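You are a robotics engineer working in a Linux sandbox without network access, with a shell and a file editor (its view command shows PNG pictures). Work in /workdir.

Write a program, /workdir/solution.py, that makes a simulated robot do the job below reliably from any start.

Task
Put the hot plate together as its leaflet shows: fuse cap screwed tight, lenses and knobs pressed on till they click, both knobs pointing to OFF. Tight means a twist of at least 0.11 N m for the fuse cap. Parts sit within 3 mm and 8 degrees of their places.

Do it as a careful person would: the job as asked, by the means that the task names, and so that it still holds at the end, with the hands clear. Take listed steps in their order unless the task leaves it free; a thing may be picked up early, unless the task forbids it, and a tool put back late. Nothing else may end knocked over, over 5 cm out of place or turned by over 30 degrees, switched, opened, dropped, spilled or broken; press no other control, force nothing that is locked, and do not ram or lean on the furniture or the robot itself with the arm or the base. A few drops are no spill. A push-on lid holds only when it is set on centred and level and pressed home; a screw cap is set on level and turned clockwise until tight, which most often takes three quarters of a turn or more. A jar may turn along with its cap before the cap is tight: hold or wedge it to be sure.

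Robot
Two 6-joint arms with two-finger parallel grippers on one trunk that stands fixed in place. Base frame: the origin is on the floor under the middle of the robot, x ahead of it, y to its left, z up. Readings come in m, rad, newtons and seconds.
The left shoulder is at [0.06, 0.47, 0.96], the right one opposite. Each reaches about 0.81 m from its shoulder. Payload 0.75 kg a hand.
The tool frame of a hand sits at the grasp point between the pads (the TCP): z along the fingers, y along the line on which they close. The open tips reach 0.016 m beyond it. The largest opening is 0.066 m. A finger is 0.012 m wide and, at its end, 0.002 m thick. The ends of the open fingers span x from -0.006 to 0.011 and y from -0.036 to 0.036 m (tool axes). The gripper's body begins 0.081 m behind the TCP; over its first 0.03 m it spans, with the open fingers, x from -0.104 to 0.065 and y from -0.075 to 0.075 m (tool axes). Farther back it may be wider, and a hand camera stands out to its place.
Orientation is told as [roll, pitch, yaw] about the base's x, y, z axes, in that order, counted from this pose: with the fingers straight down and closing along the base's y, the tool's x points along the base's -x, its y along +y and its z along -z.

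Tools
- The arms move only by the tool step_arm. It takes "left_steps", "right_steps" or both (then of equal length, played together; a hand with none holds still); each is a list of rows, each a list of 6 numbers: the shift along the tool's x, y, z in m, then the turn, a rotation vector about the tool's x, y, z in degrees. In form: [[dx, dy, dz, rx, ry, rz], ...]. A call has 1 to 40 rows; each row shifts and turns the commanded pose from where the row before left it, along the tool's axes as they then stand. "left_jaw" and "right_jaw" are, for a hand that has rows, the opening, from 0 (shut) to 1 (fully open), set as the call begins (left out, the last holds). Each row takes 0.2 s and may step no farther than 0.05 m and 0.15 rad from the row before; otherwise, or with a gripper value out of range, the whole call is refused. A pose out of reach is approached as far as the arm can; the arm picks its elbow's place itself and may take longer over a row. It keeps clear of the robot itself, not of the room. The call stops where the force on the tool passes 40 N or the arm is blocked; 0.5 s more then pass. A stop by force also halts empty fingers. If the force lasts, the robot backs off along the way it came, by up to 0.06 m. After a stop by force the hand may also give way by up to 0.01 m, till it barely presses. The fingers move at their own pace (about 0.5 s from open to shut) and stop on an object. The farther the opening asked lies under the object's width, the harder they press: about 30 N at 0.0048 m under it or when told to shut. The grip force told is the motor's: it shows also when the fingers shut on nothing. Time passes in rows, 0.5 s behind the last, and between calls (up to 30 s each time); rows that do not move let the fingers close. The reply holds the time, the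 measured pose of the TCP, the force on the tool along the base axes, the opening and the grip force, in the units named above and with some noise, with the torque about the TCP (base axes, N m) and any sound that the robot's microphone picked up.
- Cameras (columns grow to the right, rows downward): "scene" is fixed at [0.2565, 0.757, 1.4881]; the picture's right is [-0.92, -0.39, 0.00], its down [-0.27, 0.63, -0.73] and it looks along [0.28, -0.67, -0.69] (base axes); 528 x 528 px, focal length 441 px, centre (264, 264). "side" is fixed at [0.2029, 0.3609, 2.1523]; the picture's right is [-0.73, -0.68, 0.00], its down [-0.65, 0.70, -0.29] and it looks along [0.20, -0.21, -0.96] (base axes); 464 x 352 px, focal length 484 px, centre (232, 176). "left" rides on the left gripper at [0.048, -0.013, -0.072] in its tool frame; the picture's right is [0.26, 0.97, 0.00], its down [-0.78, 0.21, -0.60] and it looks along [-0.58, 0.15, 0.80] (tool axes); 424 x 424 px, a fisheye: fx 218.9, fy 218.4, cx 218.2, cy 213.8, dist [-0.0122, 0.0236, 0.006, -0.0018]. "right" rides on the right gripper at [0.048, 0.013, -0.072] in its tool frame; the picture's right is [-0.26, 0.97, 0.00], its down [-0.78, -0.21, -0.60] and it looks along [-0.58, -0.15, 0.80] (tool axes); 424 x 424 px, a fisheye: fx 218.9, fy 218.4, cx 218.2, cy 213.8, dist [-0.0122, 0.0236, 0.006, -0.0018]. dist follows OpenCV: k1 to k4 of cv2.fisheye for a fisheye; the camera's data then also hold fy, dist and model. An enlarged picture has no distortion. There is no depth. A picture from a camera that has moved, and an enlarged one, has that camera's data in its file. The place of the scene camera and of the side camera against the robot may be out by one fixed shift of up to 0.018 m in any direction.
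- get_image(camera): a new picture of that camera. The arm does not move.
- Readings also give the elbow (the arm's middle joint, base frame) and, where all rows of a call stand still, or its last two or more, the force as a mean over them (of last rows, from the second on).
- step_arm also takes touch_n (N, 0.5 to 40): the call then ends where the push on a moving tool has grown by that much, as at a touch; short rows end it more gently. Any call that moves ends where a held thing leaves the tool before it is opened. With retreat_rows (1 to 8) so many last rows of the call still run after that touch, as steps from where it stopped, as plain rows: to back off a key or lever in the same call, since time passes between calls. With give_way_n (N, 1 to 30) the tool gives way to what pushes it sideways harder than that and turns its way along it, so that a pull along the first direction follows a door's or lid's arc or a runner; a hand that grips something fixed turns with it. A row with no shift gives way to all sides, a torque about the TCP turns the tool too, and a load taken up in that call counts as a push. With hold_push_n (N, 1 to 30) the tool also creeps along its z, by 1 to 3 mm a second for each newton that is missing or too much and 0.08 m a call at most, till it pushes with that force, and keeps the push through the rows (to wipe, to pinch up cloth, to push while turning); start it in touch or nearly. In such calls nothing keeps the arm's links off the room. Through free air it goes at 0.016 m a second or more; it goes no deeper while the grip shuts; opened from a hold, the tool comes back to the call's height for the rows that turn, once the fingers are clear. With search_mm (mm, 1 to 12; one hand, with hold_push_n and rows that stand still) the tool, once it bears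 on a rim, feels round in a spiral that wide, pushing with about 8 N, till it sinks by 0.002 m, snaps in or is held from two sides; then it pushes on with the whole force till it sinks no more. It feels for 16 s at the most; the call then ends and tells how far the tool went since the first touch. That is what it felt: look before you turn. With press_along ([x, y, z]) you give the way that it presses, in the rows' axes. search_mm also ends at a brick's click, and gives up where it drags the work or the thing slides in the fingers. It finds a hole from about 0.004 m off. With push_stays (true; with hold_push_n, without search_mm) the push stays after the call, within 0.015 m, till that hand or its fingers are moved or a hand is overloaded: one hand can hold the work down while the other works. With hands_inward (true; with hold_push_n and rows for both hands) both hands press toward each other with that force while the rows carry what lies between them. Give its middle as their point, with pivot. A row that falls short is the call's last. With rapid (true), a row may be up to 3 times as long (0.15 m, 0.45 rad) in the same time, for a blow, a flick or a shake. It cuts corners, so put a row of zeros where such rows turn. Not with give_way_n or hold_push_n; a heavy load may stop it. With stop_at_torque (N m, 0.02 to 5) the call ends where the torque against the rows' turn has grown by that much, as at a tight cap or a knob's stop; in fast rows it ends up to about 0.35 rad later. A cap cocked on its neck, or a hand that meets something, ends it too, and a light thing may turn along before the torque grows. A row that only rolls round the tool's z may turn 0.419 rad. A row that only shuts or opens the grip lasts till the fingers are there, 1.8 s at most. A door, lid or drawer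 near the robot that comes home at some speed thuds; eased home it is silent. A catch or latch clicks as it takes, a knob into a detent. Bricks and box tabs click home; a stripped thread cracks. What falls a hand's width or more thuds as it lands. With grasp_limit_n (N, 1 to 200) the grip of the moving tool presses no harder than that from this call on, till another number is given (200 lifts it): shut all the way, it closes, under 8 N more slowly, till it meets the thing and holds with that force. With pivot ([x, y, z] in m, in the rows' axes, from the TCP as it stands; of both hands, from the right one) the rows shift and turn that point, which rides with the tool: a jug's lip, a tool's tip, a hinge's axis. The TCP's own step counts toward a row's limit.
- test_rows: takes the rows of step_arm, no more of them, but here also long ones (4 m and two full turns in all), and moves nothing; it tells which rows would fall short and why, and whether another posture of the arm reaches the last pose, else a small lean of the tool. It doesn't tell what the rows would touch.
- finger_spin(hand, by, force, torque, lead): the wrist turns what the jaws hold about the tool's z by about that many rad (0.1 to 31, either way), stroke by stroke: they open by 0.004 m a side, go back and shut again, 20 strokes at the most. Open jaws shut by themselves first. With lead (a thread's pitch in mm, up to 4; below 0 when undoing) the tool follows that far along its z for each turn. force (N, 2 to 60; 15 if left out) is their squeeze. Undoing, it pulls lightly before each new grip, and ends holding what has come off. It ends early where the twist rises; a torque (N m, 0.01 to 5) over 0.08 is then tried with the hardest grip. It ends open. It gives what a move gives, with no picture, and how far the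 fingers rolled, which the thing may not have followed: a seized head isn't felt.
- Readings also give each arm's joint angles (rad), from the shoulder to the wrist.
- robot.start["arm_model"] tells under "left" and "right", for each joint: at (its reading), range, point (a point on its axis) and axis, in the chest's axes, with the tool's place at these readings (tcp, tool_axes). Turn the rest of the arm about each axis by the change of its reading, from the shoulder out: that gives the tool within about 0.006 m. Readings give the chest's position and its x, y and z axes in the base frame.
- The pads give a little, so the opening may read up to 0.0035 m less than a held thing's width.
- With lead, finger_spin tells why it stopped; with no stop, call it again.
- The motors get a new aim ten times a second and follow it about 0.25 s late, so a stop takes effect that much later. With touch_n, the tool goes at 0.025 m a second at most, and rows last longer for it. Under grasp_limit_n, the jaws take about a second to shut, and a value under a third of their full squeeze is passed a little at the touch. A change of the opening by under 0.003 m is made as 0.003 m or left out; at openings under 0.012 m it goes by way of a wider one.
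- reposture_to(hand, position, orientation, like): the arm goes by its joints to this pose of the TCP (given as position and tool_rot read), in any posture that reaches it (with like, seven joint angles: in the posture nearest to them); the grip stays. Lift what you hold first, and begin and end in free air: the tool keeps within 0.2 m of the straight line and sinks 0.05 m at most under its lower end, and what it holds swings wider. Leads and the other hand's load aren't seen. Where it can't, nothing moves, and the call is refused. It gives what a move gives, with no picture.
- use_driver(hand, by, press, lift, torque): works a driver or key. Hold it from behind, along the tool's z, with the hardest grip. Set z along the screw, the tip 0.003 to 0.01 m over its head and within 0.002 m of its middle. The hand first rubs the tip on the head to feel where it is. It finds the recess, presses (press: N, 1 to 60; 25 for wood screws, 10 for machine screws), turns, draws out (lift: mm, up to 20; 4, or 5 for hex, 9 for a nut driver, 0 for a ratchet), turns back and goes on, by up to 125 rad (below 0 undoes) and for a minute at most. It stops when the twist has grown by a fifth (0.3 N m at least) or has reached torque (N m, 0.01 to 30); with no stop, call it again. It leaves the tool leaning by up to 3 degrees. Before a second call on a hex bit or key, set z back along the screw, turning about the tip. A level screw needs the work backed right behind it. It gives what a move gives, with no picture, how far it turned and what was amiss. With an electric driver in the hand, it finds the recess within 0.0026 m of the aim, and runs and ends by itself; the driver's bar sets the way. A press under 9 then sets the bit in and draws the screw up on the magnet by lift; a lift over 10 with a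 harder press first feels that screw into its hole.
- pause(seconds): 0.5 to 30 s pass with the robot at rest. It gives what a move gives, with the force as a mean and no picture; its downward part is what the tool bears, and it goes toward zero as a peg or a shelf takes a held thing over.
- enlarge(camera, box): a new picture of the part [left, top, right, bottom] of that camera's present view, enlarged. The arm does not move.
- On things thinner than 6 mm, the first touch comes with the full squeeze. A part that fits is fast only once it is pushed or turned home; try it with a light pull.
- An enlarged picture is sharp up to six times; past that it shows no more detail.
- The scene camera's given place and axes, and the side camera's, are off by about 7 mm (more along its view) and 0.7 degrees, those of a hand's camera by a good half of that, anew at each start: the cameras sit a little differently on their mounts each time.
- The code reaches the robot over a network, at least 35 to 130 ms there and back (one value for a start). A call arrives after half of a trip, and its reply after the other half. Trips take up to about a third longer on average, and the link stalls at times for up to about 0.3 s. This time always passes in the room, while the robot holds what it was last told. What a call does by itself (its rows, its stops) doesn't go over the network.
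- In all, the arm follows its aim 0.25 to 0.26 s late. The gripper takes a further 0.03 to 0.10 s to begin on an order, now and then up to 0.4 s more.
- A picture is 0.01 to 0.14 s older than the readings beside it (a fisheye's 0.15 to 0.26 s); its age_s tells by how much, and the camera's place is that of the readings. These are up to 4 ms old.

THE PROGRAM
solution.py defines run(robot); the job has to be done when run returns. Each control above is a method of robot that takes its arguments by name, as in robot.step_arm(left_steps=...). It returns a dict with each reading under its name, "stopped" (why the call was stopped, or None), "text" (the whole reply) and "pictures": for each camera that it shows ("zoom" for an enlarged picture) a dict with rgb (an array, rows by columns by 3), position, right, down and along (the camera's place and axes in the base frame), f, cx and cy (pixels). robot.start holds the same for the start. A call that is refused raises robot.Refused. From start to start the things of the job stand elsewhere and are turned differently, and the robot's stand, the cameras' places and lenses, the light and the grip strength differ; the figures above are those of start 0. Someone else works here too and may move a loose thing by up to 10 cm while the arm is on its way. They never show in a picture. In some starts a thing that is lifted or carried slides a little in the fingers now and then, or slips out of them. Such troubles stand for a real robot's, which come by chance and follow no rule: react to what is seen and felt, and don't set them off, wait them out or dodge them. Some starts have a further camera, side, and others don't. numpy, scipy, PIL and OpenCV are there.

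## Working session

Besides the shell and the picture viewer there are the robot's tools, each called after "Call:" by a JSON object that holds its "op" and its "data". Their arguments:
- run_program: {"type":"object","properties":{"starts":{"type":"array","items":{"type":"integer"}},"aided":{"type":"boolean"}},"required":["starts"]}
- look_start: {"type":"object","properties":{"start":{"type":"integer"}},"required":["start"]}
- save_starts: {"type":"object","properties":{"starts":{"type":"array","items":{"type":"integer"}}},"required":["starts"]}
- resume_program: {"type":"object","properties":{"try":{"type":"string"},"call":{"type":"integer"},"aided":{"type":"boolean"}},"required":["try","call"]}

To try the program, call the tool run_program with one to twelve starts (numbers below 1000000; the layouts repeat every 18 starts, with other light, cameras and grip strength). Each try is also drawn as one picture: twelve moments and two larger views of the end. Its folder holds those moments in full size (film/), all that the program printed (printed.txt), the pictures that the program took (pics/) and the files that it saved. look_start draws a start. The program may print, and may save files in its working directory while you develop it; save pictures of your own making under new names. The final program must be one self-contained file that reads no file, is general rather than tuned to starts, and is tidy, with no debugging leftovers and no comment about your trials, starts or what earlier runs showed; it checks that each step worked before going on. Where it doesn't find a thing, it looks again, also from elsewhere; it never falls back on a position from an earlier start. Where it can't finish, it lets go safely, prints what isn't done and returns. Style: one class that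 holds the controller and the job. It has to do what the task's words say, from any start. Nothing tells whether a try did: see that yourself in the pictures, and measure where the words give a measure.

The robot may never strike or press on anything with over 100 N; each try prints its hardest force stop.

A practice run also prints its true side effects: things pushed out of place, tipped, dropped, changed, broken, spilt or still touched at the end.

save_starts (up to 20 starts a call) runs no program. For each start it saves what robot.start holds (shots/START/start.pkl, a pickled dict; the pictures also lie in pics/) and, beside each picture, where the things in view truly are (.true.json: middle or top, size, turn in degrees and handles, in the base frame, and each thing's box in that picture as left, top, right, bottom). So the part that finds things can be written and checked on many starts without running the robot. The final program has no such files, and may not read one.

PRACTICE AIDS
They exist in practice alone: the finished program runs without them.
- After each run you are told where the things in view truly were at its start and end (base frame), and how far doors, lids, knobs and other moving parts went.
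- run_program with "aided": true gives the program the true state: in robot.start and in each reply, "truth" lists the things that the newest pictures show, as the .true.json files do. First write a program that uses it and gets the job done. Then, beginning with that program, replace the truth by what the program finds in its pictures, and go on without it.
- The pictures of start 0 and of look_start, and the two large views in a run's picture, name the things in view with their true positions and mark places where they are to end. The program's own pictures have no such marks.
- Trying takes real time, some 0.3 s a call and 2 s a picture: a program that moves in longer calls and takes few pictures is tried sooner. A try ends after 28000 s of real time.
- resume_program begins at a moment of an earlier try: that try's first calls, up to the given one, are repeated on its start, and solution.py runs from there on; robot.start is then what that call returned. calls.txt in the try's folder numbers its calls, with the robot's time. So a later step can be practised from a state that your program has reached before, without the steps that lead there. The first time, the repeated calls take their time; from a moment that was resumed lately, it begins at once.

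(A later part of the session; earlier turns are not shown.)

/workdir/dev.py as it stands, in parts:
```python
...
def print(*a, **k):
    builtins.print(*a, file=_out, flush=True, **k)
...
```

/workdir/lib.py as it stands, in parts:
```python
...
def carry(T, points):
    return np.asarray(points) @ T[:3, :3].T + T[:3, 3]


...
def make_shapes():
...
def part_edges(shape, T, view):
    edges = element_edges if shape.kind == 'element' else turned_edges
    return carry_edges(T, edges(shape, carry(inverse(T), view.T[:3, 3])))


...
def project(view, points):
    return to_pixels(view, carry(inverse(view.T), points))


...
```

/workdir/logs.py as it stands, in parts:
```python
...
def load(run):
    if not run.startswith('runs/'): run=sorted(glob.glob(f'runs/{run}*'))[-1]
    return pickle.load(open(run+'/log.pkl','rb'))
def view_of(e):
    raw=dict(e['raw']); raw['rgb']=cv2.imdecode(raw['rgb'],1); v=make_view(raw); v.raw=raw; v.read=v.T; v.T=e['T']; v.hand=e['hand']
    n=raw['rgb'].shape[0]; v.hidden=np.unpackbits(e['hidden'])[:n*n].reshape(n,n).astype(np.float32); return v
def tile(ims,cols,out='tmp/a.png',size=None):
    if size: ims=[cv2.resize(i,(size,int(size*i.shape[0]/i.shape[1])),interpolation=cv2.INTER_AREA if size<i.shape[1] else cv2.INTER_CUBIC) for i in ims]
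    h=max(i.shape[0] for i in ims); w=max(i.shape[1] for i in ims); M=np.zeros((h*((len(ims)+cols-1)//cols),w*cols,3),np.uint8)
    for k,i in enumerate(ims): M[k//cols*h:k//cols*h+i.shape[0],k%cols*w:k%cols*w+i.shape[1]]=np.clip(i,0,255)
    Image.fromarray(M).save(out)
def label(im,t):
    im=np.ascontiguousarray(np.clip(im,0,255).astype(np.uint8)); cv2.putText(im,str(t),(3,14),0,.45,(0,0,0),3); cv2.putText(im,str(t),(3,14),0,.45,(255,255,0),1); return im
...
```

```bash
cd /workdir; cat dev.py full.py build.sh edit.py b.py o.sh logs.py show.py
```

```text
# ---- dev hooks
import pickle, time
np.set_printoptions(precision=3, suppress=True, linewidth=200)
LOG = []
def _wrap():
    om = Job.match_plate
    def match_plate(self, view, *a):
        m = om(self, view, *a)
        if m.agree > getattr(view, 'match', [-1])[0]: view.match = (m.agree, m.seen, np.round(m.step[:3] / MM, 1).tolist(), np.round(m.step[3:] / DEG, 2).tolist())
        return m
    Job.match_plate = match_plate
    omv = globals()['make_view']
    def mv(p):
        v = omv(p); v.raw = p; return v
    globals()['make_view'] = mv
    op = Job.picture
    def picture(self, hand, *a, **k):
        v = op(self, hand, *a, **k)
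        e = dict(view=v, hand=hand, opening=self.opening(hand), tag=getattr(self, 'tag', ''), clock=self.reading['clock'],
                 q={h: a.q.copy() for h, a in self.arms.items()}, state=self.state.copy(), cov=self.cov.astype(np.float32), mounted=[p.name for p in self.parts if p.done], parts=[(p.name,p.T.copy(),p.merit,p.done) for p in self.parts], truth=self.reading.get('truth'))
        v.index = len(LOG); LOG.append(e)
        return v
    Job.picture = picture
    ol = Job.look
    def look(self, hand, *a, **k):
        v = ol(self, hand, *a, **k); LOG[-1].update(after=self.state.copy(), tools={h: self.tool(h) for h in HANDS}, plate=self.plate())
        if getattr(self, 'verbose', 0): print('look', v.index, hand, v.anchored, v.match)
        return v
    Job.look = look
_wrap()
def save_log(job):
    out = []
    for e in LOG:
        e = dict(e); v = e.pop('view'); e['raw'] = dict(v.raw); e['raw']['rgb'] = cv2.imencode('.png', v.raw['rgb'])[1]; e['T'] = v.T; e['match'] = getattr(v, 'match', None)
        e['hidden'] = np.packbits(v.hidden > 0); out.append(e)
    pickle.dump(dict(log=out, calls=CALLS, start=dict(job.robot.start), state=job.state, cov=job.cov), open('log.pkl', 'wb'))
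import builtins, traceback
_out = open('out.txt', 'w')
def print(*a, **k):
    builtins.print(*a, file=_out, flush=True, **k)
def run(robot):
    j = Job(robot)
    try: body(j)
    except Exception:
        print(traceback.format_exc()); builtins.print('CRASH', traceback.format_exc()[-300:])
    finally: save_log(j)
TRUTH = {}
def _truth():
    ot = Job.take_reading
    def take_reading(self, reply):
        ot(self, reply); note_truth(reply)
    Job.take_reading = take_reading
_truth()
def note_truth(reply):
    t = reply.get('truth')
    if t:
        t = t['things'] if isinstance(t, dict) else t
        for n in {x['name'] for x in t}:
            new = [x for x in t if x['name'] == n]
            if len(new) >= len(TRUTH.get(n, [])): TRUTH[n] = new
def truth(j, name, k=0, fresh=False):
    """(foot position in the filter's frame, yaw, tilt)"""
    if fresh: note_truth(j.robot.get_image(camera='scene'))
    if not TRUTH: note_truth(j.robot.start)
    P = TRUTH['hot plate'][0]; x = sorted(TRUTH[name], key=lambda x: -x['centre'][1])[k]
    o = np.array([P['centre'][0], P['centre'][1], .812])
    return carry(j.plate(), np.array([x['centre'][0], x['centre'][1], x['foot_top_z'][0]]) - o), (x['yaw'] + 90) * DEG + j.state[3], x['tilt'], x
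def bearing(j, h, p): d = np.asarray(p) - j.arms[h].shoulder; return np.arctan2(d[1], d[0])
def survey(j, hands=tuple(HANDS), full=True):
    note_truth(j.robot.start)
    for h in hands:
        s = HANDS[h]
        j.travel(h, leaning([.40, .14 * s, 1.05], -25 * DEG * s, 15 * DEG), rest=1); j.tag = 'first'
        if h == hands[0]: print('plate', j.find_plate(j.picture(h)), j.state[:4])
        else: j.look(h)
        j.tag = 'survey'; P = j.plate()
        for x, y, z, hd, tl in ((-.2, .1, .13, 5, 15), (-.2, .3, .16, 0, 15), (-.06, .3, .16, -20, 25), (-.1, .16, .12, -80, 20)):
            j.travel(h, P @ leaning([x, y * s, z], hd * DEG * s, tl * DEG), rest=1); j.look(h)
        j.travel(h, P @ leaning([-.09, .05 * s, .045], -45 * s * DEG, 25 * DEG), rest=1, opening=.033); j.look(h); j.tag = 'tips'
        a = j.arms[h]; b = j.state[a.seat].copy(); print(h, 'fingers', j.match_fingers(h), b * 1e3, j.state[a.seat] * 1e3)
    j.tag = ''
NAMES = {'large chrome bowl': 'large bowl', 'small chrome bowl': 'small bowl', 'large heating element': 'large element', 'small heating element': 'small element', 'cartridge fuse': 'fuse', 'fuse cap': 'fuse cap', 'red lamp lens': 'red lens', 'green lamp lens': 'green lens', 'control knob': 'knob'}
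def true_parts(j):
    P = TRUTH['hot plate'][0]['centre']; o = np.array([P[0] - .0012, P[1], .812]); parts = []
    for n, xs in TRUTH.items():
        if n in NAMES:
            for x in xs:
                s = j.shapes[NAMES[n]]; R = pose(turn=(x['yaw'] + 90) * DEG * Z) @ pose(turn=(x['tilt'] if x['tilt'] > 60 else 0) * DEG * X)
                c = (s.hull.max(0) + s.hull.min(0)) / 2 if s.kind != 'element' else np.array([.0167, 0, .018])
                parts.append(Record(name=NAMES[n], shape=s, T=pose(np.array(x['centre']) - o) @ R @ pose(-c), done=False, true=x))
    return parts
def say_truth(j, name):
    note_truth(j.robot.get_image(camera='scene'))
    P = TRUTH['hot plate'][0]['centre']; o = np.array([P[0] - .0012, P[1], .812])
    for n, xs in TRUTH.items():
        if NAMES.get(n) == name:
            for x in [x for x in xs if x['foot_top_z'][1] > .8] or xs: print('   TRUE', name, ((np.array(x['centre']) - o) * 1e3).round(1), 'foot', round((x['foot_top_z'][0] - .812) * 1e3, 1), 'top', round((x['foot_top_z'][1] - .812) * 1e3, 1), 'yaw', x['yaw'] + 90, 'tilt', x['tilt'], {k: v for k, v in x.items() if k not in ('name', 'centre', 'size', 'yaw', 'tilt', 'foot_top_z', 'box')})
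def mm(g): return np.r_[g[:3] / MM, g[3:] / DEG].round(1)
def _fits():
    def mark(self, view, shape, f, T=None):
        if hasattr(view, 'index'):
            e = LOG[view.index]; name = [n for n, s in self.shapes.items() if s is shape][0]
            if f.merit >= e.get('best', -9): e['best'] = f.merit; e['marks'] = [(project(view, part_edges(shape, f.T, view)[0]), (0, 255, 0) if f.sure else (255, 0, 255))]; e['note'] = f'{name} {f.share:.2f}'
            e.setdefault('fits', []).append(dict(name=name, start=T, T=f.T, tool=self.tool(view.hand), plate=self.plate(), held=self.arms[view.hand].held is not None))
            return name
    of, ob = Job.fit_part, Job.best_fit
    def fit_part(self, view, shape, T, prior):
        f = of(self, view, shape, T, prior)
        if not getattr(self, 'inbest', 0):
            mark(self, view, shape, f, T)
            if getattr(self, 'fitverbose', 0): print(f'    fit #{view.index} {f.share:.2f}', *mm(gap(f.T, T)))
            self.lastfits = getattr(self, 'lastfits', [])[-20:] + [(view.index, f)]
        return f
    def best_fit(self, view, shape, middle, expected=None):
        self.inbest = 1; f = ob(self, view, shape, middle, expected); self.inbest = 0; name = mark(self, view, shape, f, expected); T = inverse(self.plate()) @ f.T
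        if f.sure or expected is not None: print(f'    best #{view.index} {name} {f.sure} s{f.share:.2f} m{f.merit:.2f}', (T[:3, 3] / MM).round(0), 'tilt %.0f' % (np.arccos(np.clip(T[2, 2], -1, 1)) / DEG), *(mm(gap(f.T, expected))[:3] if expected is not None else []))
        return f
    Job.fit_part, Job.best_fit = fit_part, best_fit
_fits()
def _steps():
    def wrap_(name, before=None, after=None):
        o = getattr(Job, name)
        def f(self, *a, **k):
            if before: before(self, *a)
            r = o(self, *a, **k)
            if after: after(self, r, *a)
            return r
        setattr(Job, name, f)
    def start(j, name, seat, entry): j.tag = name; print('=====', name, 't', round(j.reading['clock']), 'call', len(CALLS))
    def end(j, r, name, seat, entry):
        if TRUTH: say_truth(j, name)
    tilt = lambda T: round(np.arccos(min(1, -T[2, 2])) / DEG)
    wrap_('mount', start, end)
    wrap_('next_hop', None, lambda j, h, *a: print('  hop', h.hand, f'cost {h.cost:.1f}', 'final' if h.final else (h.goal[:3, 3] / MM).round(), 'tilt', tilt(h.part.T @ h.grasp), '>', tilt(h.goal @ h.grasp)))
    def bestshare(j): k = j.lastfits[-1][0]; return f'#{k} s{max((f for i, f in j.lastfits if i == k), key=lambda f: f.merit).share:.2f}'
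    def grip_after(j, r, h, *a):
        part = j.arms[h].held; g = gap(inverse(j.plate()) @ j.place_of(part), inverse(j.plate()) @ j.p1); print('  grip', bestshare(j), *mm(g))
    wrap_('check_grip', lambda j, h, *a: setattr(j, 'p1', j.place_of(j.arms[h].held)), grip_after)
    wrap_('take', None, lambda j, r, h: print('  taken', bestshare(j), round(j.opening(h.hand) / MM, 1), j.reading[h.hand + '_finger_force']))
    wrap_('lower', None, lambda j, r, h, goal, grip, e: print('  lowered', *mm(gap(j.tool(h) @ grip, goal))[:3], 'F', j.reading[h + '_contact_force'][2]))
    wrap_('press', lambda j, h, p, *a: setattr(j, 'p0', (len(CALLS), carry(j.tool(h), p))), lambda j, r, h, p, *a: print('  pressed', j.snapped(), 'n', len(CALLS) - j.p0[0], 'drift', ((carry(j.tool(h), p) - j.p0[1]) / MM).round(1), 'F', j.reading[h + '_contact_force'][2], j.sounds))
    wrap_('stroke', None, lambda j, r, h, part, poses, s: print(f'  n{len(poses)}t{tilt(poses[0])}:{r:.2f}', end=''))
    wrap_('check_seat', None, lambda j, r, h, part, seat: print('  seat', bestshare(j), *mm(gap(part.T, seat)), j.sounds))
    wrap_('work_in', lambda j, *a: setattr(j, 'p0', len(CALLS)), lambda j, r, h, goal: print('  worked in', len(CALLS) - j.p0, *mm(gap(j.place_of(j.arms[h].held), j.plate() @ goal))))
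    wrap_('find_plate', None, lambda j, r, v: print('  find_plate', v.index, r))
    wrap_('settle', lambda j, *a: setattr(j, 's0', len(CALLS)), lambda j, r, *a: len(CALLS) - j.s0 > 5 and print('    slow settle', len(CALLS) - j.s0, 'call', len(CALLS)))
    wrap_('match_fingers', None, lambda j, r, h: print('  fingers', h, r))
    wrap_('search', lambda j, p: print('  search', p.name))
    wrap_('look', None, lambda j, v, *a: v.anchored or v.match[1] < 45 or print(f'    unanchored #{v.index}', v.match[:2]))
    wrap_('survey', None, lambda j, r: print('surveyed', *[f'{p.name} {(p.T[:3, 3] / MM).round().astype(int).tolist()} m{p.merit:.1f};' for p in j.parts]))
    op = Job.play
    def play(self, hand, *a, **k):
        r = op(self, hand, *a, **k)
        if not r: print('    STOP call', len(CALLS), self.reading['stopped'], [k for k in self.reading if 'reach' in k])
        return r
    Job.play = play
_steps()
CALLS = []; LIMIT = [1100, 900]
def _calls():
    ot = Job.take_reading
    def take_reading(self, reply):
        ot(self, reply)
        if len(CALLS) > LIMIT[0] or time.process_time() > LIMIT[1]: raise RuntimeError('dev limit')
        CALLS.append(dict(tag=getattr(self, 'tag', ''), reply={k: v for k, v in reply.items() if k not in ('pictures', 'truth')}, **{h: (a.aim.copy(), a.q.copy()) for h, a in self.arms.items()}))
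    Job.take_reading = take_reading
_calls()
def body(j): j.run()
#!/bin/bash
cd /workdir; cat src/[0-8]*.py > lib.py
if [ -z "$1" ]; then cat lib.py src/90_run.py > solution.py; else cat lib.py dev.py $1 > solution.py; fi
python3 -m py_compile solution.py
def sub(f,a,b):
    f='/workdir/'+f; s=open(f).read(); assert s.count(a)==1,(f,s.count(a),a); open(f,'w').write(s.replace(a,b))
def between(f,a,b,new):
    f='/workdir/'+f; s=open(f).read(); i=s.index(a); k=s.index(b,i+1) if b else len(s); open(f,'w').write(s[:i]+new+s[k:])
# brief log: b.py run  -> one line per step, full text only for troubled steps
import sys,glob,re
for run in sorted(glob.glob(f'runs/{sys.argv[1]}*')):
    t=open(run+'/out.txt').read(); blocks=re.split(r'(?m)^(?======)',t); print('#####',run, 'unfound:',re.findall(r'(\w+ ?\w*) \[[^\]]*\] m0\.0',blocks[0]), 'Traceback' in blocks[0] and blocks[0][-600:] or '')
    for b in blocks[1:]:
        L=[re.sub(r' +',' ',l).replace(' {}','') for l in b.strip().split('\n')]
        bad=[l for l in L if re.match(r'[a-zS][\w ]*[:(]',l) or 'STOP' in l or 'Traceback' in l]
        n=lambda w: sum(l.startswith(' '+w) for l in L)
        if (bad or n('hop')>1 or n('lowered')>2 or n('seat')>2) and len(sys.argv)<3 or len(sys.argv)>2 and sys.argv[2] in L[0]:
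            out=[]; 
            for l in L:
                if not out or l!=out[-1]: out.append(l)
            print('\n'.join(l[:130] for l in out[:45]))
        else:
            print(L[0][6:], 'hops',n('hop'),'low',n('lowered'),'slow',n('slow'),'|',*[l[l.index('final'):] for l in L if 'final' in l][-1:], *re.findall(r':(-?\d\.\d+)',b), *[l for l in L if 'pressed' in l and 'False' in l], *bad[:3], L[-1] if 'TRUE' not in L[-1] else '')
#!/bin/bash
# o.sh run [from-pattern]
sed -n "/${2:-=====}/,\$p" runs/$1*/out.txt | sed 's/   */ /g; s/ {}$//' | cut -c1-150
import pickle, glob, sys
from lib import *
from PIL import Image
np.set_printoptions(precision=3, suppress=True, linewidth=200)
def load(run):
    if not run.startswith('runs/'): run=sorted(glob.glob(f'runs/{run}*'))[-1]
    return pickle.load(open(run+'/log.pkl','rb'))
def view_of(e):
    raw=dict(e['raw']); raw['rgb']=cv2.imdecode(raw['rgb'],1); v=make_view(raw); v.raw=raw; v.read=v.T; v.T=e['T']; v.hand=e['hand']
    n=raw['rgb'].shape[0]; v.hidden=np.unpackbits(e['hidden'])[:n*n].reshape(n,n).astype(np.float32); return v
def tile(ims,cols,out='tmp/a.png',size=None):
    if size: ims=[cv2.resize(i,(size,int(size*i.shape[0]/i.shape[1])),interpolation=cv2.INTER_AREA if size<i.shape[1] else cv2.INTER_CUBIC) for i in ims]
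    h=max(i.shape[0] for i in ims); w=max(i.shape[1] for i in ims); M=np.zeros((h*((len(ims)+cols-1)//cols),w*cols,3),np.uint8)
    for k,i in enumerate(ims): M[k//cols*h:k//cols*h+i.shape[0],k%cols*w:k%cols*w+i.shape[1]]=np.clip(i,0,255)
    Image.fromarray(M).save(out)
def label(im,t):
    im=np.ascontiguousarray(np.clip(im,0,255).astype(np.uint8)); cv2.putText(im,str(t),(3,14),0,.45,(0,0,0),3); cv2.putText(im,str(t),(3,14),0,.45,(255,255,0),1); return im
def fake_job(d,e=None):
    j=Job(Record(start=d['start']))
    if e is None: j.state,j.cov=d['state'].copy(),d['cov'].copy()
    else:
        j.state,j.cov=e['state'].copy(),e['cov'].astype(float); j.reading=dict(j.reading); j.reading[e['hand']+'_grip_width']=e['opening']
        for h in HANDS: j.arms[h].q=e['q'][h]
        for p,(n,T,m,dn) in zip(j.parts,e.get('parts',[])): p.T,p.merit,p.done=T,m,dn
    return j
# show.py run cols size filter...   (filter: substring of tag, or index ranges a-b)
from logs import *
d=load(sys.argv[1]); cols,size=int(sys.argv[2]),int(sys.argv[3]); F=sys.argv[4:]
def want(k,e):
    for f in F:
        if f=='zooms' and 'dist' not in e['raw']: return True
        if f[0].isdigit():
            a=f.split('-')
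            if int(a[0])<=k<=int(a[-1]): return True
        elif f in e['tag']: return True
ims=[]
for k,e in enumerate(d['log']):
    if want(k,e):
        im=view_of(e).raw['rgb'].copy()
        for pts,col in e.get('marks',[]):
            for u in pts:
                if np.all(abs(u)<2000): cv2.circle(im,tuple(np.round(u*16).astype(int)),14,col,-1,cv2.LINE_AA,shift=4)
        ims.append(label(cv2.resize(im,(size,size),interpolation=cv2.INTER_AREA if size<424 else cv2.INTER_CUBIC),f"{k} {e['hand'][0]} {e.get('note',e['tag'])}"))
tile(ims,cols)
```

```bash
cd /workdir; cp -r src tmp/src_ctx6; ls runs | tail; ./o.sh 023_start50 "green lens" | head -60; python3 - <<'E'
from logs import *
d=load('023_start50')
for k,e in enumerate(d['log']):
    if 95<=k<=114 and e['match']: 
        print(k,e['hand'],e['tag'],e['match'],(e['state'][:3]*1e3).round(1),(np.sqrt(np.diag(e['cov'])[:3])*1e3).round(1))
E
```

```text
019_start35
020_start20
020_start27
021_start9
022_start20
022_start27
023_start37
023_start40
023_start50
023_start53
 best #21 green lens True s0.82 m2.36 [-233. -330. -72.] tilt 0
 best #22 red lens True s0.91 m2.61 [-237. -121. -56.] tilt 180
 best #25 small bowl True s0.73 m2.53 [-136. -335. -60.] tilt 0
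 best #26 knob True s0.70 m2.92 [-198. -219. -60.] tilt 0
 best #27 small element True s0.70 m1.40 [ 58. -284. -60.] tilt 0
 fingers right True
surveyed large bowl [-132, 315, -60] m2.0; small bowl [-136, -335, -60] m2.5; large element [30, 315, -60] m1.7; small element [58, -284, -60] m1.4; f
===== large bowl t 187 call 17
 hop left cost 0.4 final tilt 5 > 5
 best #32 large bowl True s0.68 m2.26 [-131. 314. -60.] tilt 0 1.0 -0.4 -0.6
 taken #33 s0.72 4.4 33.1
 grip #34 s0.78 -2.7 -1.2 0.2 0.1 0.0 -2.9
 grip #35 s0.76 0.3 0.3 -0.3 0.1 0.1 -0.1
 lowered 1.5 -1.2 0.5 F -1.1
 seat #36 s0.79 0.3 -0.4 -0.3 -0.1 -0.2 39.7 []
 TRUE large bowl [12.2 96. -6. ] foot -22.0 top 10.0 yaw 39.0 tilt 0
===== small bowl t 223 call 45
 hop right cost 0.6 final tilt 10 > 10
 best #37 small bowl True s0.72 m2.39 [-126. -338. -60.] tilt 0 10.0 -3.5 0.0
small bowl: it lies otherwise than was thought
 hop right cost 0.5 final tilt 10 > 10
 best #38 small bowl False s0.11 m0.75 [-109. -355. -60.] tilt 0 16.4 -16.5 0.2
small bowl: it is not where it was
 search small bowl
 best #40 small bowl True s0.65 m2.26 [ -73. -356. -60.] tilt 0
 hop right cost 0.5 final tilt 10 > 10
 best #41 small bowl True s0.64 m2.30 [ -73. -356. -60.] tilt 0 -0.2 -0.1 0.1
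 taken #42 s0.69 3.2 33.6
 grip #43 s0.61 -3.4 -2.3 -8.1 1.5 5.0 -3.1
 grip #44 s0.69 -1.2 0.2 -0.6 -0.2 0.0 -0.0
 lowered 0.4 0.8 0.8 F 4.1
 seat #45 s0.64 -0.0 0.1 0.4 -0.4 0.5 69.9 []
 TRUE small bowl [ 12.2 -104. -6. ] foot -22.0 top 10.0 yaw -19.0 tilt 0
===== large element t 310 call 80
 hop left cost 1.4 final tilt 20 > 20
 best #46 large element True s0.72 m1.50 [ 30. 315. -60.] tilt 0 -0.2 0.2 -0.2
 taken #47 s0.67 25.1 33.2
 grip #48 s0.83 -0.3 0.0 0.1 0.0 -0.1 -0.3
 grip #49 s0.77 0.2 0.1 0.4 0.1 0.1 -0.4
 lowered 1.8 -4.5 6.1 F 12.3
 grip #50 s0.71 2.2 -0.3 0.5 -1.0 -4.6 2.1
 grip #51 s0.68 -1.6 0.3 0.4 1.3 4.2 -1.6
 worked in 3 -0.3 1.7 1.0 -0.0 -0.3 -0.5
 seat #52 s0.66 -0.6 1.4 0.6 -0.0 -0.0 -0.8 []
 TRUE large element [28.2 97. 2. ] foot -14.0 top 18.0 yaw -1.0 tilt 0
===== small element t 354 call 114
 hop right cost 1.5 final tilt 20 > 20
 best #53 small element True s0.76 m1.40 [ 58. -281. -60.] tilt 0 0.1 2.4 0.2
 taken #54 s0.70 24.5 33.0
 grip #55 s0.69 -1.6 -1.0 0.2 -2.2 3.7 -1.7
 grip #56 s0.67 -0.4 -0.8 -0.0 0.0 0.2 -0.2
 lowered 0.0 2.7 5.8 F 9.4
 grip #57 s0.56 2.8 1.6 0.3 2.9 -5.3 -2.5
 grip #58 s0.56 -1.7 -0.1 0.0 -1.6 3.8 3.1
 worked in 3 -0.6 -1.3 2.3 1.1 -1.4 1.9
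 seat #59 s0.51 -0.4 -1.5 0.3 0.2 -0.1 -0.6 []
 TRUE small element [ 28.2 -105. 2. ] foot -14.0 top 18.0 yaw 1.0 tilt 0
===== fuse t 396 call 146
 hop left cost 0.6 final tilt 15 > 15
 best #61 fuse True s0.74 m1.39 [-184. 21. -60.] tilt 0 0.3 -0.5 0.3
97 left red lens (117, 129, [1.7, -0.6, -0.6], [0.03, -0.17, 0.19]) [554.7   1.6 811.7] [0.6 0.6 0.9]
99 left red lens (96, 100, [0.3, -0.1, 0.3], [-0.01, -0.07, 0.05]) [554.8   1.7 811.5] [0.6 0.6 0.9]
101 left red lens (78, 86, [0.6, -0.2, -0.3], [0.02, -0.0, 0.04]) [554.8   1.7 811.4] [0.6 0.6 0.9]
103 right green lens (0, 0, [0.0, 0.0, 0.0], [0.0, 0.0, 0.0]) [554.8   1.7 811.4] [0.6 0.6 0.9]
106 right green lens (60, 68, [0.5, 1.2, -4.1], [0.25, 0.22, 0.72]) [554.8   1.7 811.4] [0.6 0.6 0.9]
108 right green lens (58, 59, [-0.0, -0.2, -0.5], [0.06, 0.07, 0.07]) [554.    0.2 813.9] [1.9 2.2 2.4]
110 right green lens (59, 79, [-0.4, 0.5, -0.2], [-0.18, 0.05, 0.06]) [553.8   0.2 814.1] [1.8 2.1 2.3]
112 right green lens (70, 90, [0.2, 0.0, 0.3], [-0.03, -0.04, 0.04]) [553.6  -0.3 814.2] [1.7 1.8 2.2]
113 right green lens (52, 84, [0.1, -0.4, -0.6], [-0.04, 0.1, 0.07]) [553.7  -0.2 814.1] [1.7 1.8 2.2]
```

```bash
cd /workdir; ./o.sh 023_start53 "large element t" | head -48; python3 show.py 023_start53 4 400 55-62
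```

```text
===== large element t 301 call 79
 hop left cost 1.2 final tilt 20 > 20
 best #55 large element True s0.77 m1.56 [ 29. 315. -61.] tilt 0 -0.6 -0.1 -1.1
 taken #56 s0.67 25.0 31.1
 grip #57 s0.76 1.7 -1.4 0.2 1.8 2.4 -2.7
 grip #58 s0.74 0.1 0.5 0.2 0.1 -0.1 -0.0
 lowered 2.9 -3.1 6.4 F 9.0
 grip #59 s0.74 2.5 -1.3 0.3 -2.5 -4.8 1.4
 grip #60 s0.74 0.5 -0.5 -0.1 0.7 -0.3 -9.5
 grip #61 s0.76 0.4 -0.8 0.7 -2.2 -0.3 6.3
 grip #62 s0.74 0.4 -0.4 0.1 -0.5 -0.2 0.3
 grip #63 s0.74 0.4 -0.2 0.1 0.3 -0.8 -4.5
 grip #64 s0.75 -0.2 -0.1 0.2 -1.0 0.6 5.4
 worked in 18 -0.1 -3.2 6.9 -5.7 -6.0 -0.4
 best #66 large element True s0.74 m1.30 [ 12. 94. -10.] tilt 5 1.1 0.1 1.7
 seat #65 s0.37 -0.2 -1.6 6.5 0.2 -4.9 7.6 []
 hop left cost 1.3 final tilt 24 > 20
 best #67 large element True s0.67 m1.27 [ 12. 95. -10.] tilt 5 -0.0 0.2 -0.0
 taken #68 s0.67 24.6 31.2
 grip #69 s0.81 -0.4 -0.0 -1.2 -0.6 -0.4 -6.2
 grip #70 s0.75 0.4 0.6 0.4 0.1 0.0 1.6
 lowered 1.0 -1.5 6.1 F 9.4
 unanchored #71 (29, 45)
 grip #71 s0.67 2.4 -1.8 0.3 -3.4 -4.8 -2.0
 grip #72 s0.68 -0.4 0.3 -0.0 1.7 1.3 -2.2
 grip #73 s0.66 -1.1 -0.1 -0.0 0.3 2.5 1.6
 worked in 6 -0.3 0.4 2.3 -0.6 -1.6 1.4
 seat #74 s0.66 -0.4 0.9 0.3 -0.0 -0.1 0.1 []
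 TRUE large element [28.2 97. 2. ] foot -14.0 top 18.0 yaw 0.0 tilt 0
===== small element t 410 call 171
 hop right cost 0.5 final tilt 5 > 5
 best #75 small element True s0.72 m1.32 [ 56. -321. -58.] tilt 0 1.3 2.1 1.6
 taken #76 s0.74 25.0 31.0
 grip #77 s0.66 -0.5 -0.5 -0.7 0.7 -0.2 0.2
 grip #78 s0.51 0.3 0.5 -0.0 -0.4 0.5 -0.2
 lowered 0.9 -0.5 0.5 F 6.4
 grip #79 s0.50 -0.7 -0.2 -0.2 -0.3 0.4 -0.3
 worked in 0 -0.2 -1.4 0.4 -0.2 0.3 -0.1
 seat #80 s0.67 0.2 -2.4 0.3 -0.0 -0.3 1.0 []
 TRUE small element [ 28.2 -106. 2. ] foot -14.0 top 18.0 yaw 1.0 tilt 0
===== fuse t 455 call 205
 hop right cost 0.2 final tilt 5 > 5
 best #82 fuse True s0.67 m1.29 [-184. 20. -60.] tilt 0 -0.9 2.2 -0.2
 taken #83 s0.62 8.6 30.8
 grip #85 s0.68 2.4 2.3 0.5 1.7 -1.7 -0.2
 grip #87 s0.70 0.3 0.1 -0.1 0.1 -0.1 -0.0
 lowered 1.1 0.2 0.7 F 3.6
 seat #89 s0.53 -0.1 0.4 -0.3 0.1 -0.3 -10.6 []
```

View /workdir/tmp/a.png

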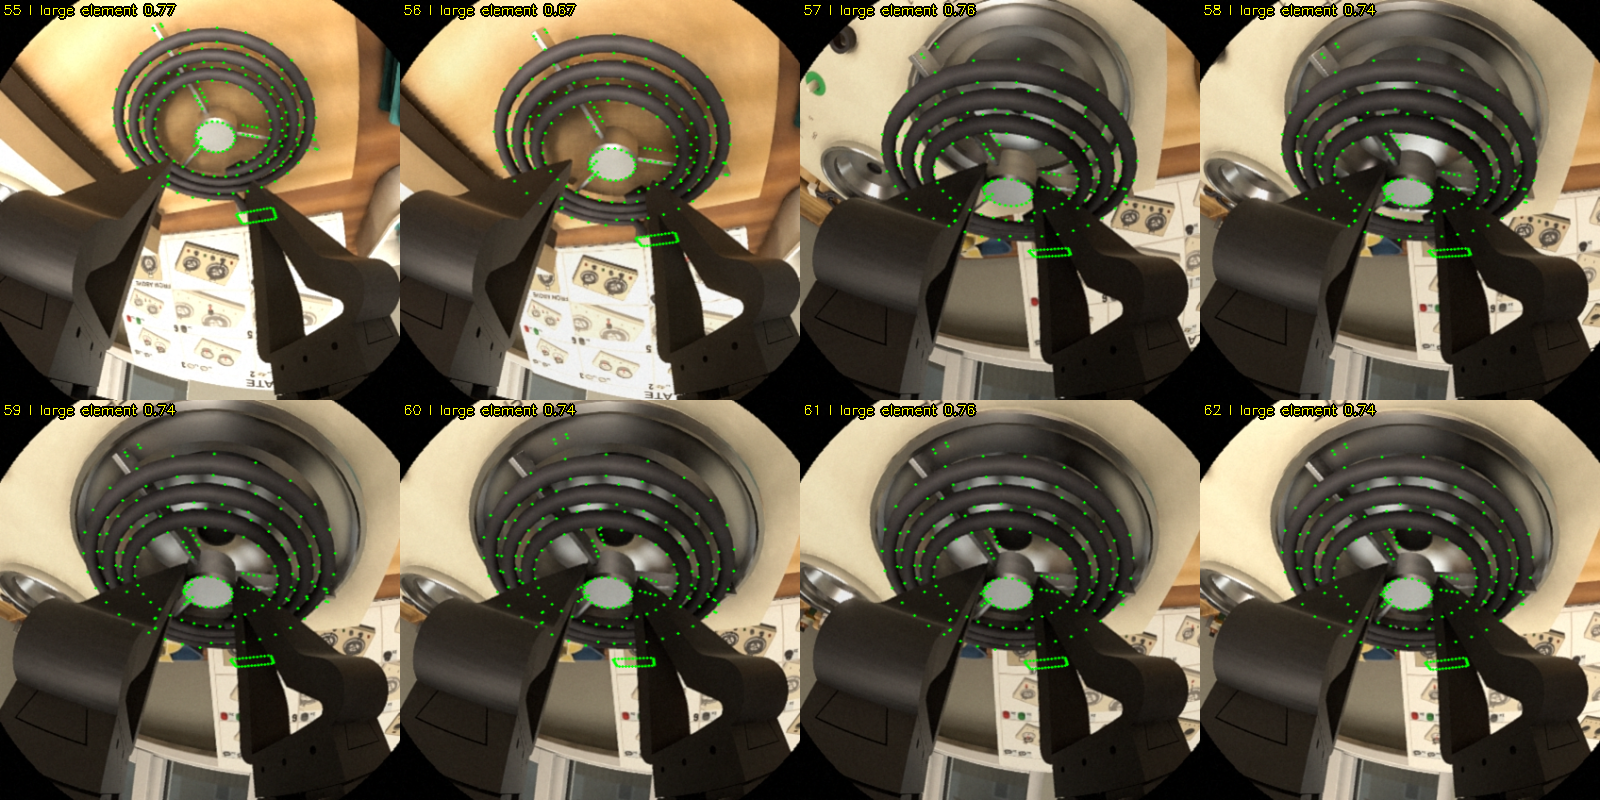

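```bash
cd /workdir; cat > t19.py <<'E'
from logs import *
ims=[]
for run,ks in (('023_start53',[56,58,59]),('023_start50',[49,56,57])):
    d=load(run)
    for k in ks:
        e=d['log'][k]; v=view_of(e); im=v.raw['rgb'][20:320,62:362].astype(float)
        im=255*(im/255)**.7
        ims.append(label(cv2.resize(im,(540,540),interpolation=cv2.INTER_CUBIC),f'{run} {k}'))
tile(ims,3)
E
python3 t19.py; grep -h -A1 "lowered.*F\|worked" runs/02[23]*/out.txt | grep -c worked; for r in runs/02[23]*; do echo $r; grep -h "worked in\|final tilt" $r/out.txt | grep -B1 "worked" | tr '\n' ' '; echo; done
```

```text
14
runs/022_start20
  hop left cost 4.8 final tilt 35 > 35   worked in 1 0.1 0.3 2.9 0.1 -0.2 -0.0   hop left cost 4.8 final tilt 42 > 40   worked in 4 -1.7 3.3 -0.3 1.0 -0.4 2.0 --   hop right cost 1.9 final tilt 25 > 25   worked in 0 0.8 0.7 0.8 0.1 -0.3 0.2 
runs/022_start27
  hop left cost 0.1 final tilt 5 > 5   worked in 0 0.2 -0.5 0.4 0.0 -0.2 -0.1   hop right cost 1.2 final tilt 20 > 20   worked in 0 -0.6 -0.1 1.6 0.0 -0.1 -0.1 
runs/023_start37
  hop left cost 0.5 final tilt 10 > 10   worked in 0 0.1 -1.0 0.5 -0.1 -0.1 0.2   hop right cost 0.9 final tilt 15 > 15   worked in 0 1.0 0.1 0.5 0.1 -0.2 -0.7 
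runs/023_start40
  hop left cost 1.8 final tilt 18 > 15   worked in 0 -0.0 -0.9 0.3 0.4 -0.0 -0.1   hop right cost 1.3 final tilt 20 > 20   worked in 0 1.4 -0.1 0.6 -0.1 -0.1 -0.7 
runs/023_start50
  hop left cost 1.4 final tilt 20 > 20   worked in 3 -0.3 1.7 1.0 -0.0 -0.3 -0.5   hop right cost 1.5 final tilt 20 > 20   worked in 3 -0.6 -1.3 2.3 1.1 -1.4 1.9 
runs/023_start53
  hop left cost 1.2 final tilt 20 > 20   worked in 18 -0.1 -3.2 6.9 -5.7 -6.0 -0.4   hop left cost 1.3 final tilt 24 > 20   worked in 6 -0.3 0.4 2.3 -0.6 -1.6 1.4   hop right cost 0.5 final tilt 5 > 5   worked in 0 -0.2 -1.4 0.4 -0.2 0.3 -0.1 
```

View /workdir/tmp/a.png

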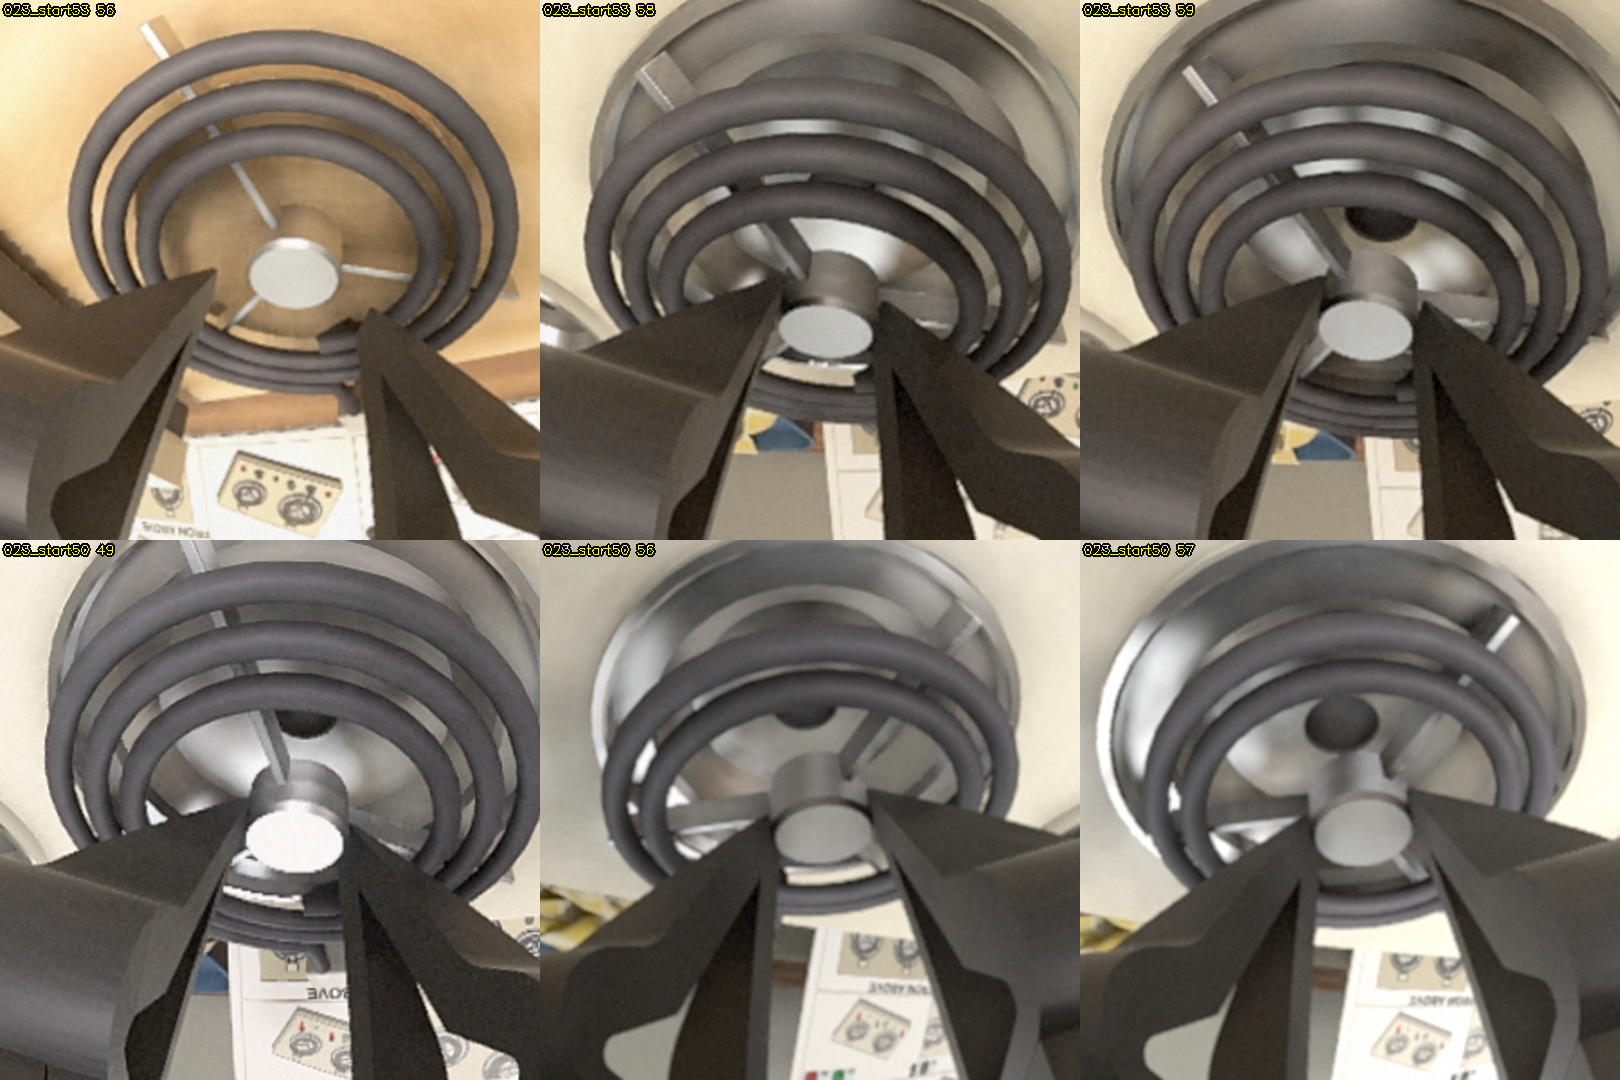

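```bash
cd /workdir; cat > t19.py <<'E'
from logs import *
ims=[]
for run,ks in (('023_start53',[55,65,74,80]),('023_start50',[46,52]),('023_start37',None)):
    d=load(run)
    if ks is None: ks=[k for k,e in enumerate(d['log']) if e['tag']=='large element'][2:6:3]
    for k in ks:
        e=d['log'][k]; v=view_of(e); im=v.raw['rgb'].astype(float)
        f=[f for f in e['fits'] if 'element' in f['name']][-1]; sh=make_shapes()[f['name']] if k==55 else SH[f['name']] if 'SH' in globals() else None
        if 'SH' not in globals(): SH=make_shapes()
        sh=SH[f['name']]
        c=project(v,carry(f['T'],[sh.radius+.012,0,.03])).round().astype(int)
        x0,y0=np.clip(c-50,0,324); im=cv2.resize(im[y0:y0+100,x0:x0+100],(400,400),interpolation=cv2.INTER_CUBIC).clip(0,255).astype(np.uint8).copy()
        for u in project(v,part_edges(sh,f['T'],v)[0]): cv2.circle(im,tuple(np.round((u+.5-[x0,y0])*4).astype(int)),1,(0,255,0),-1)
        ims.append(label(im,f'{run} {k}'))
tile(ims,4)
E
python3 t19.py
```

```text
(no output)
```

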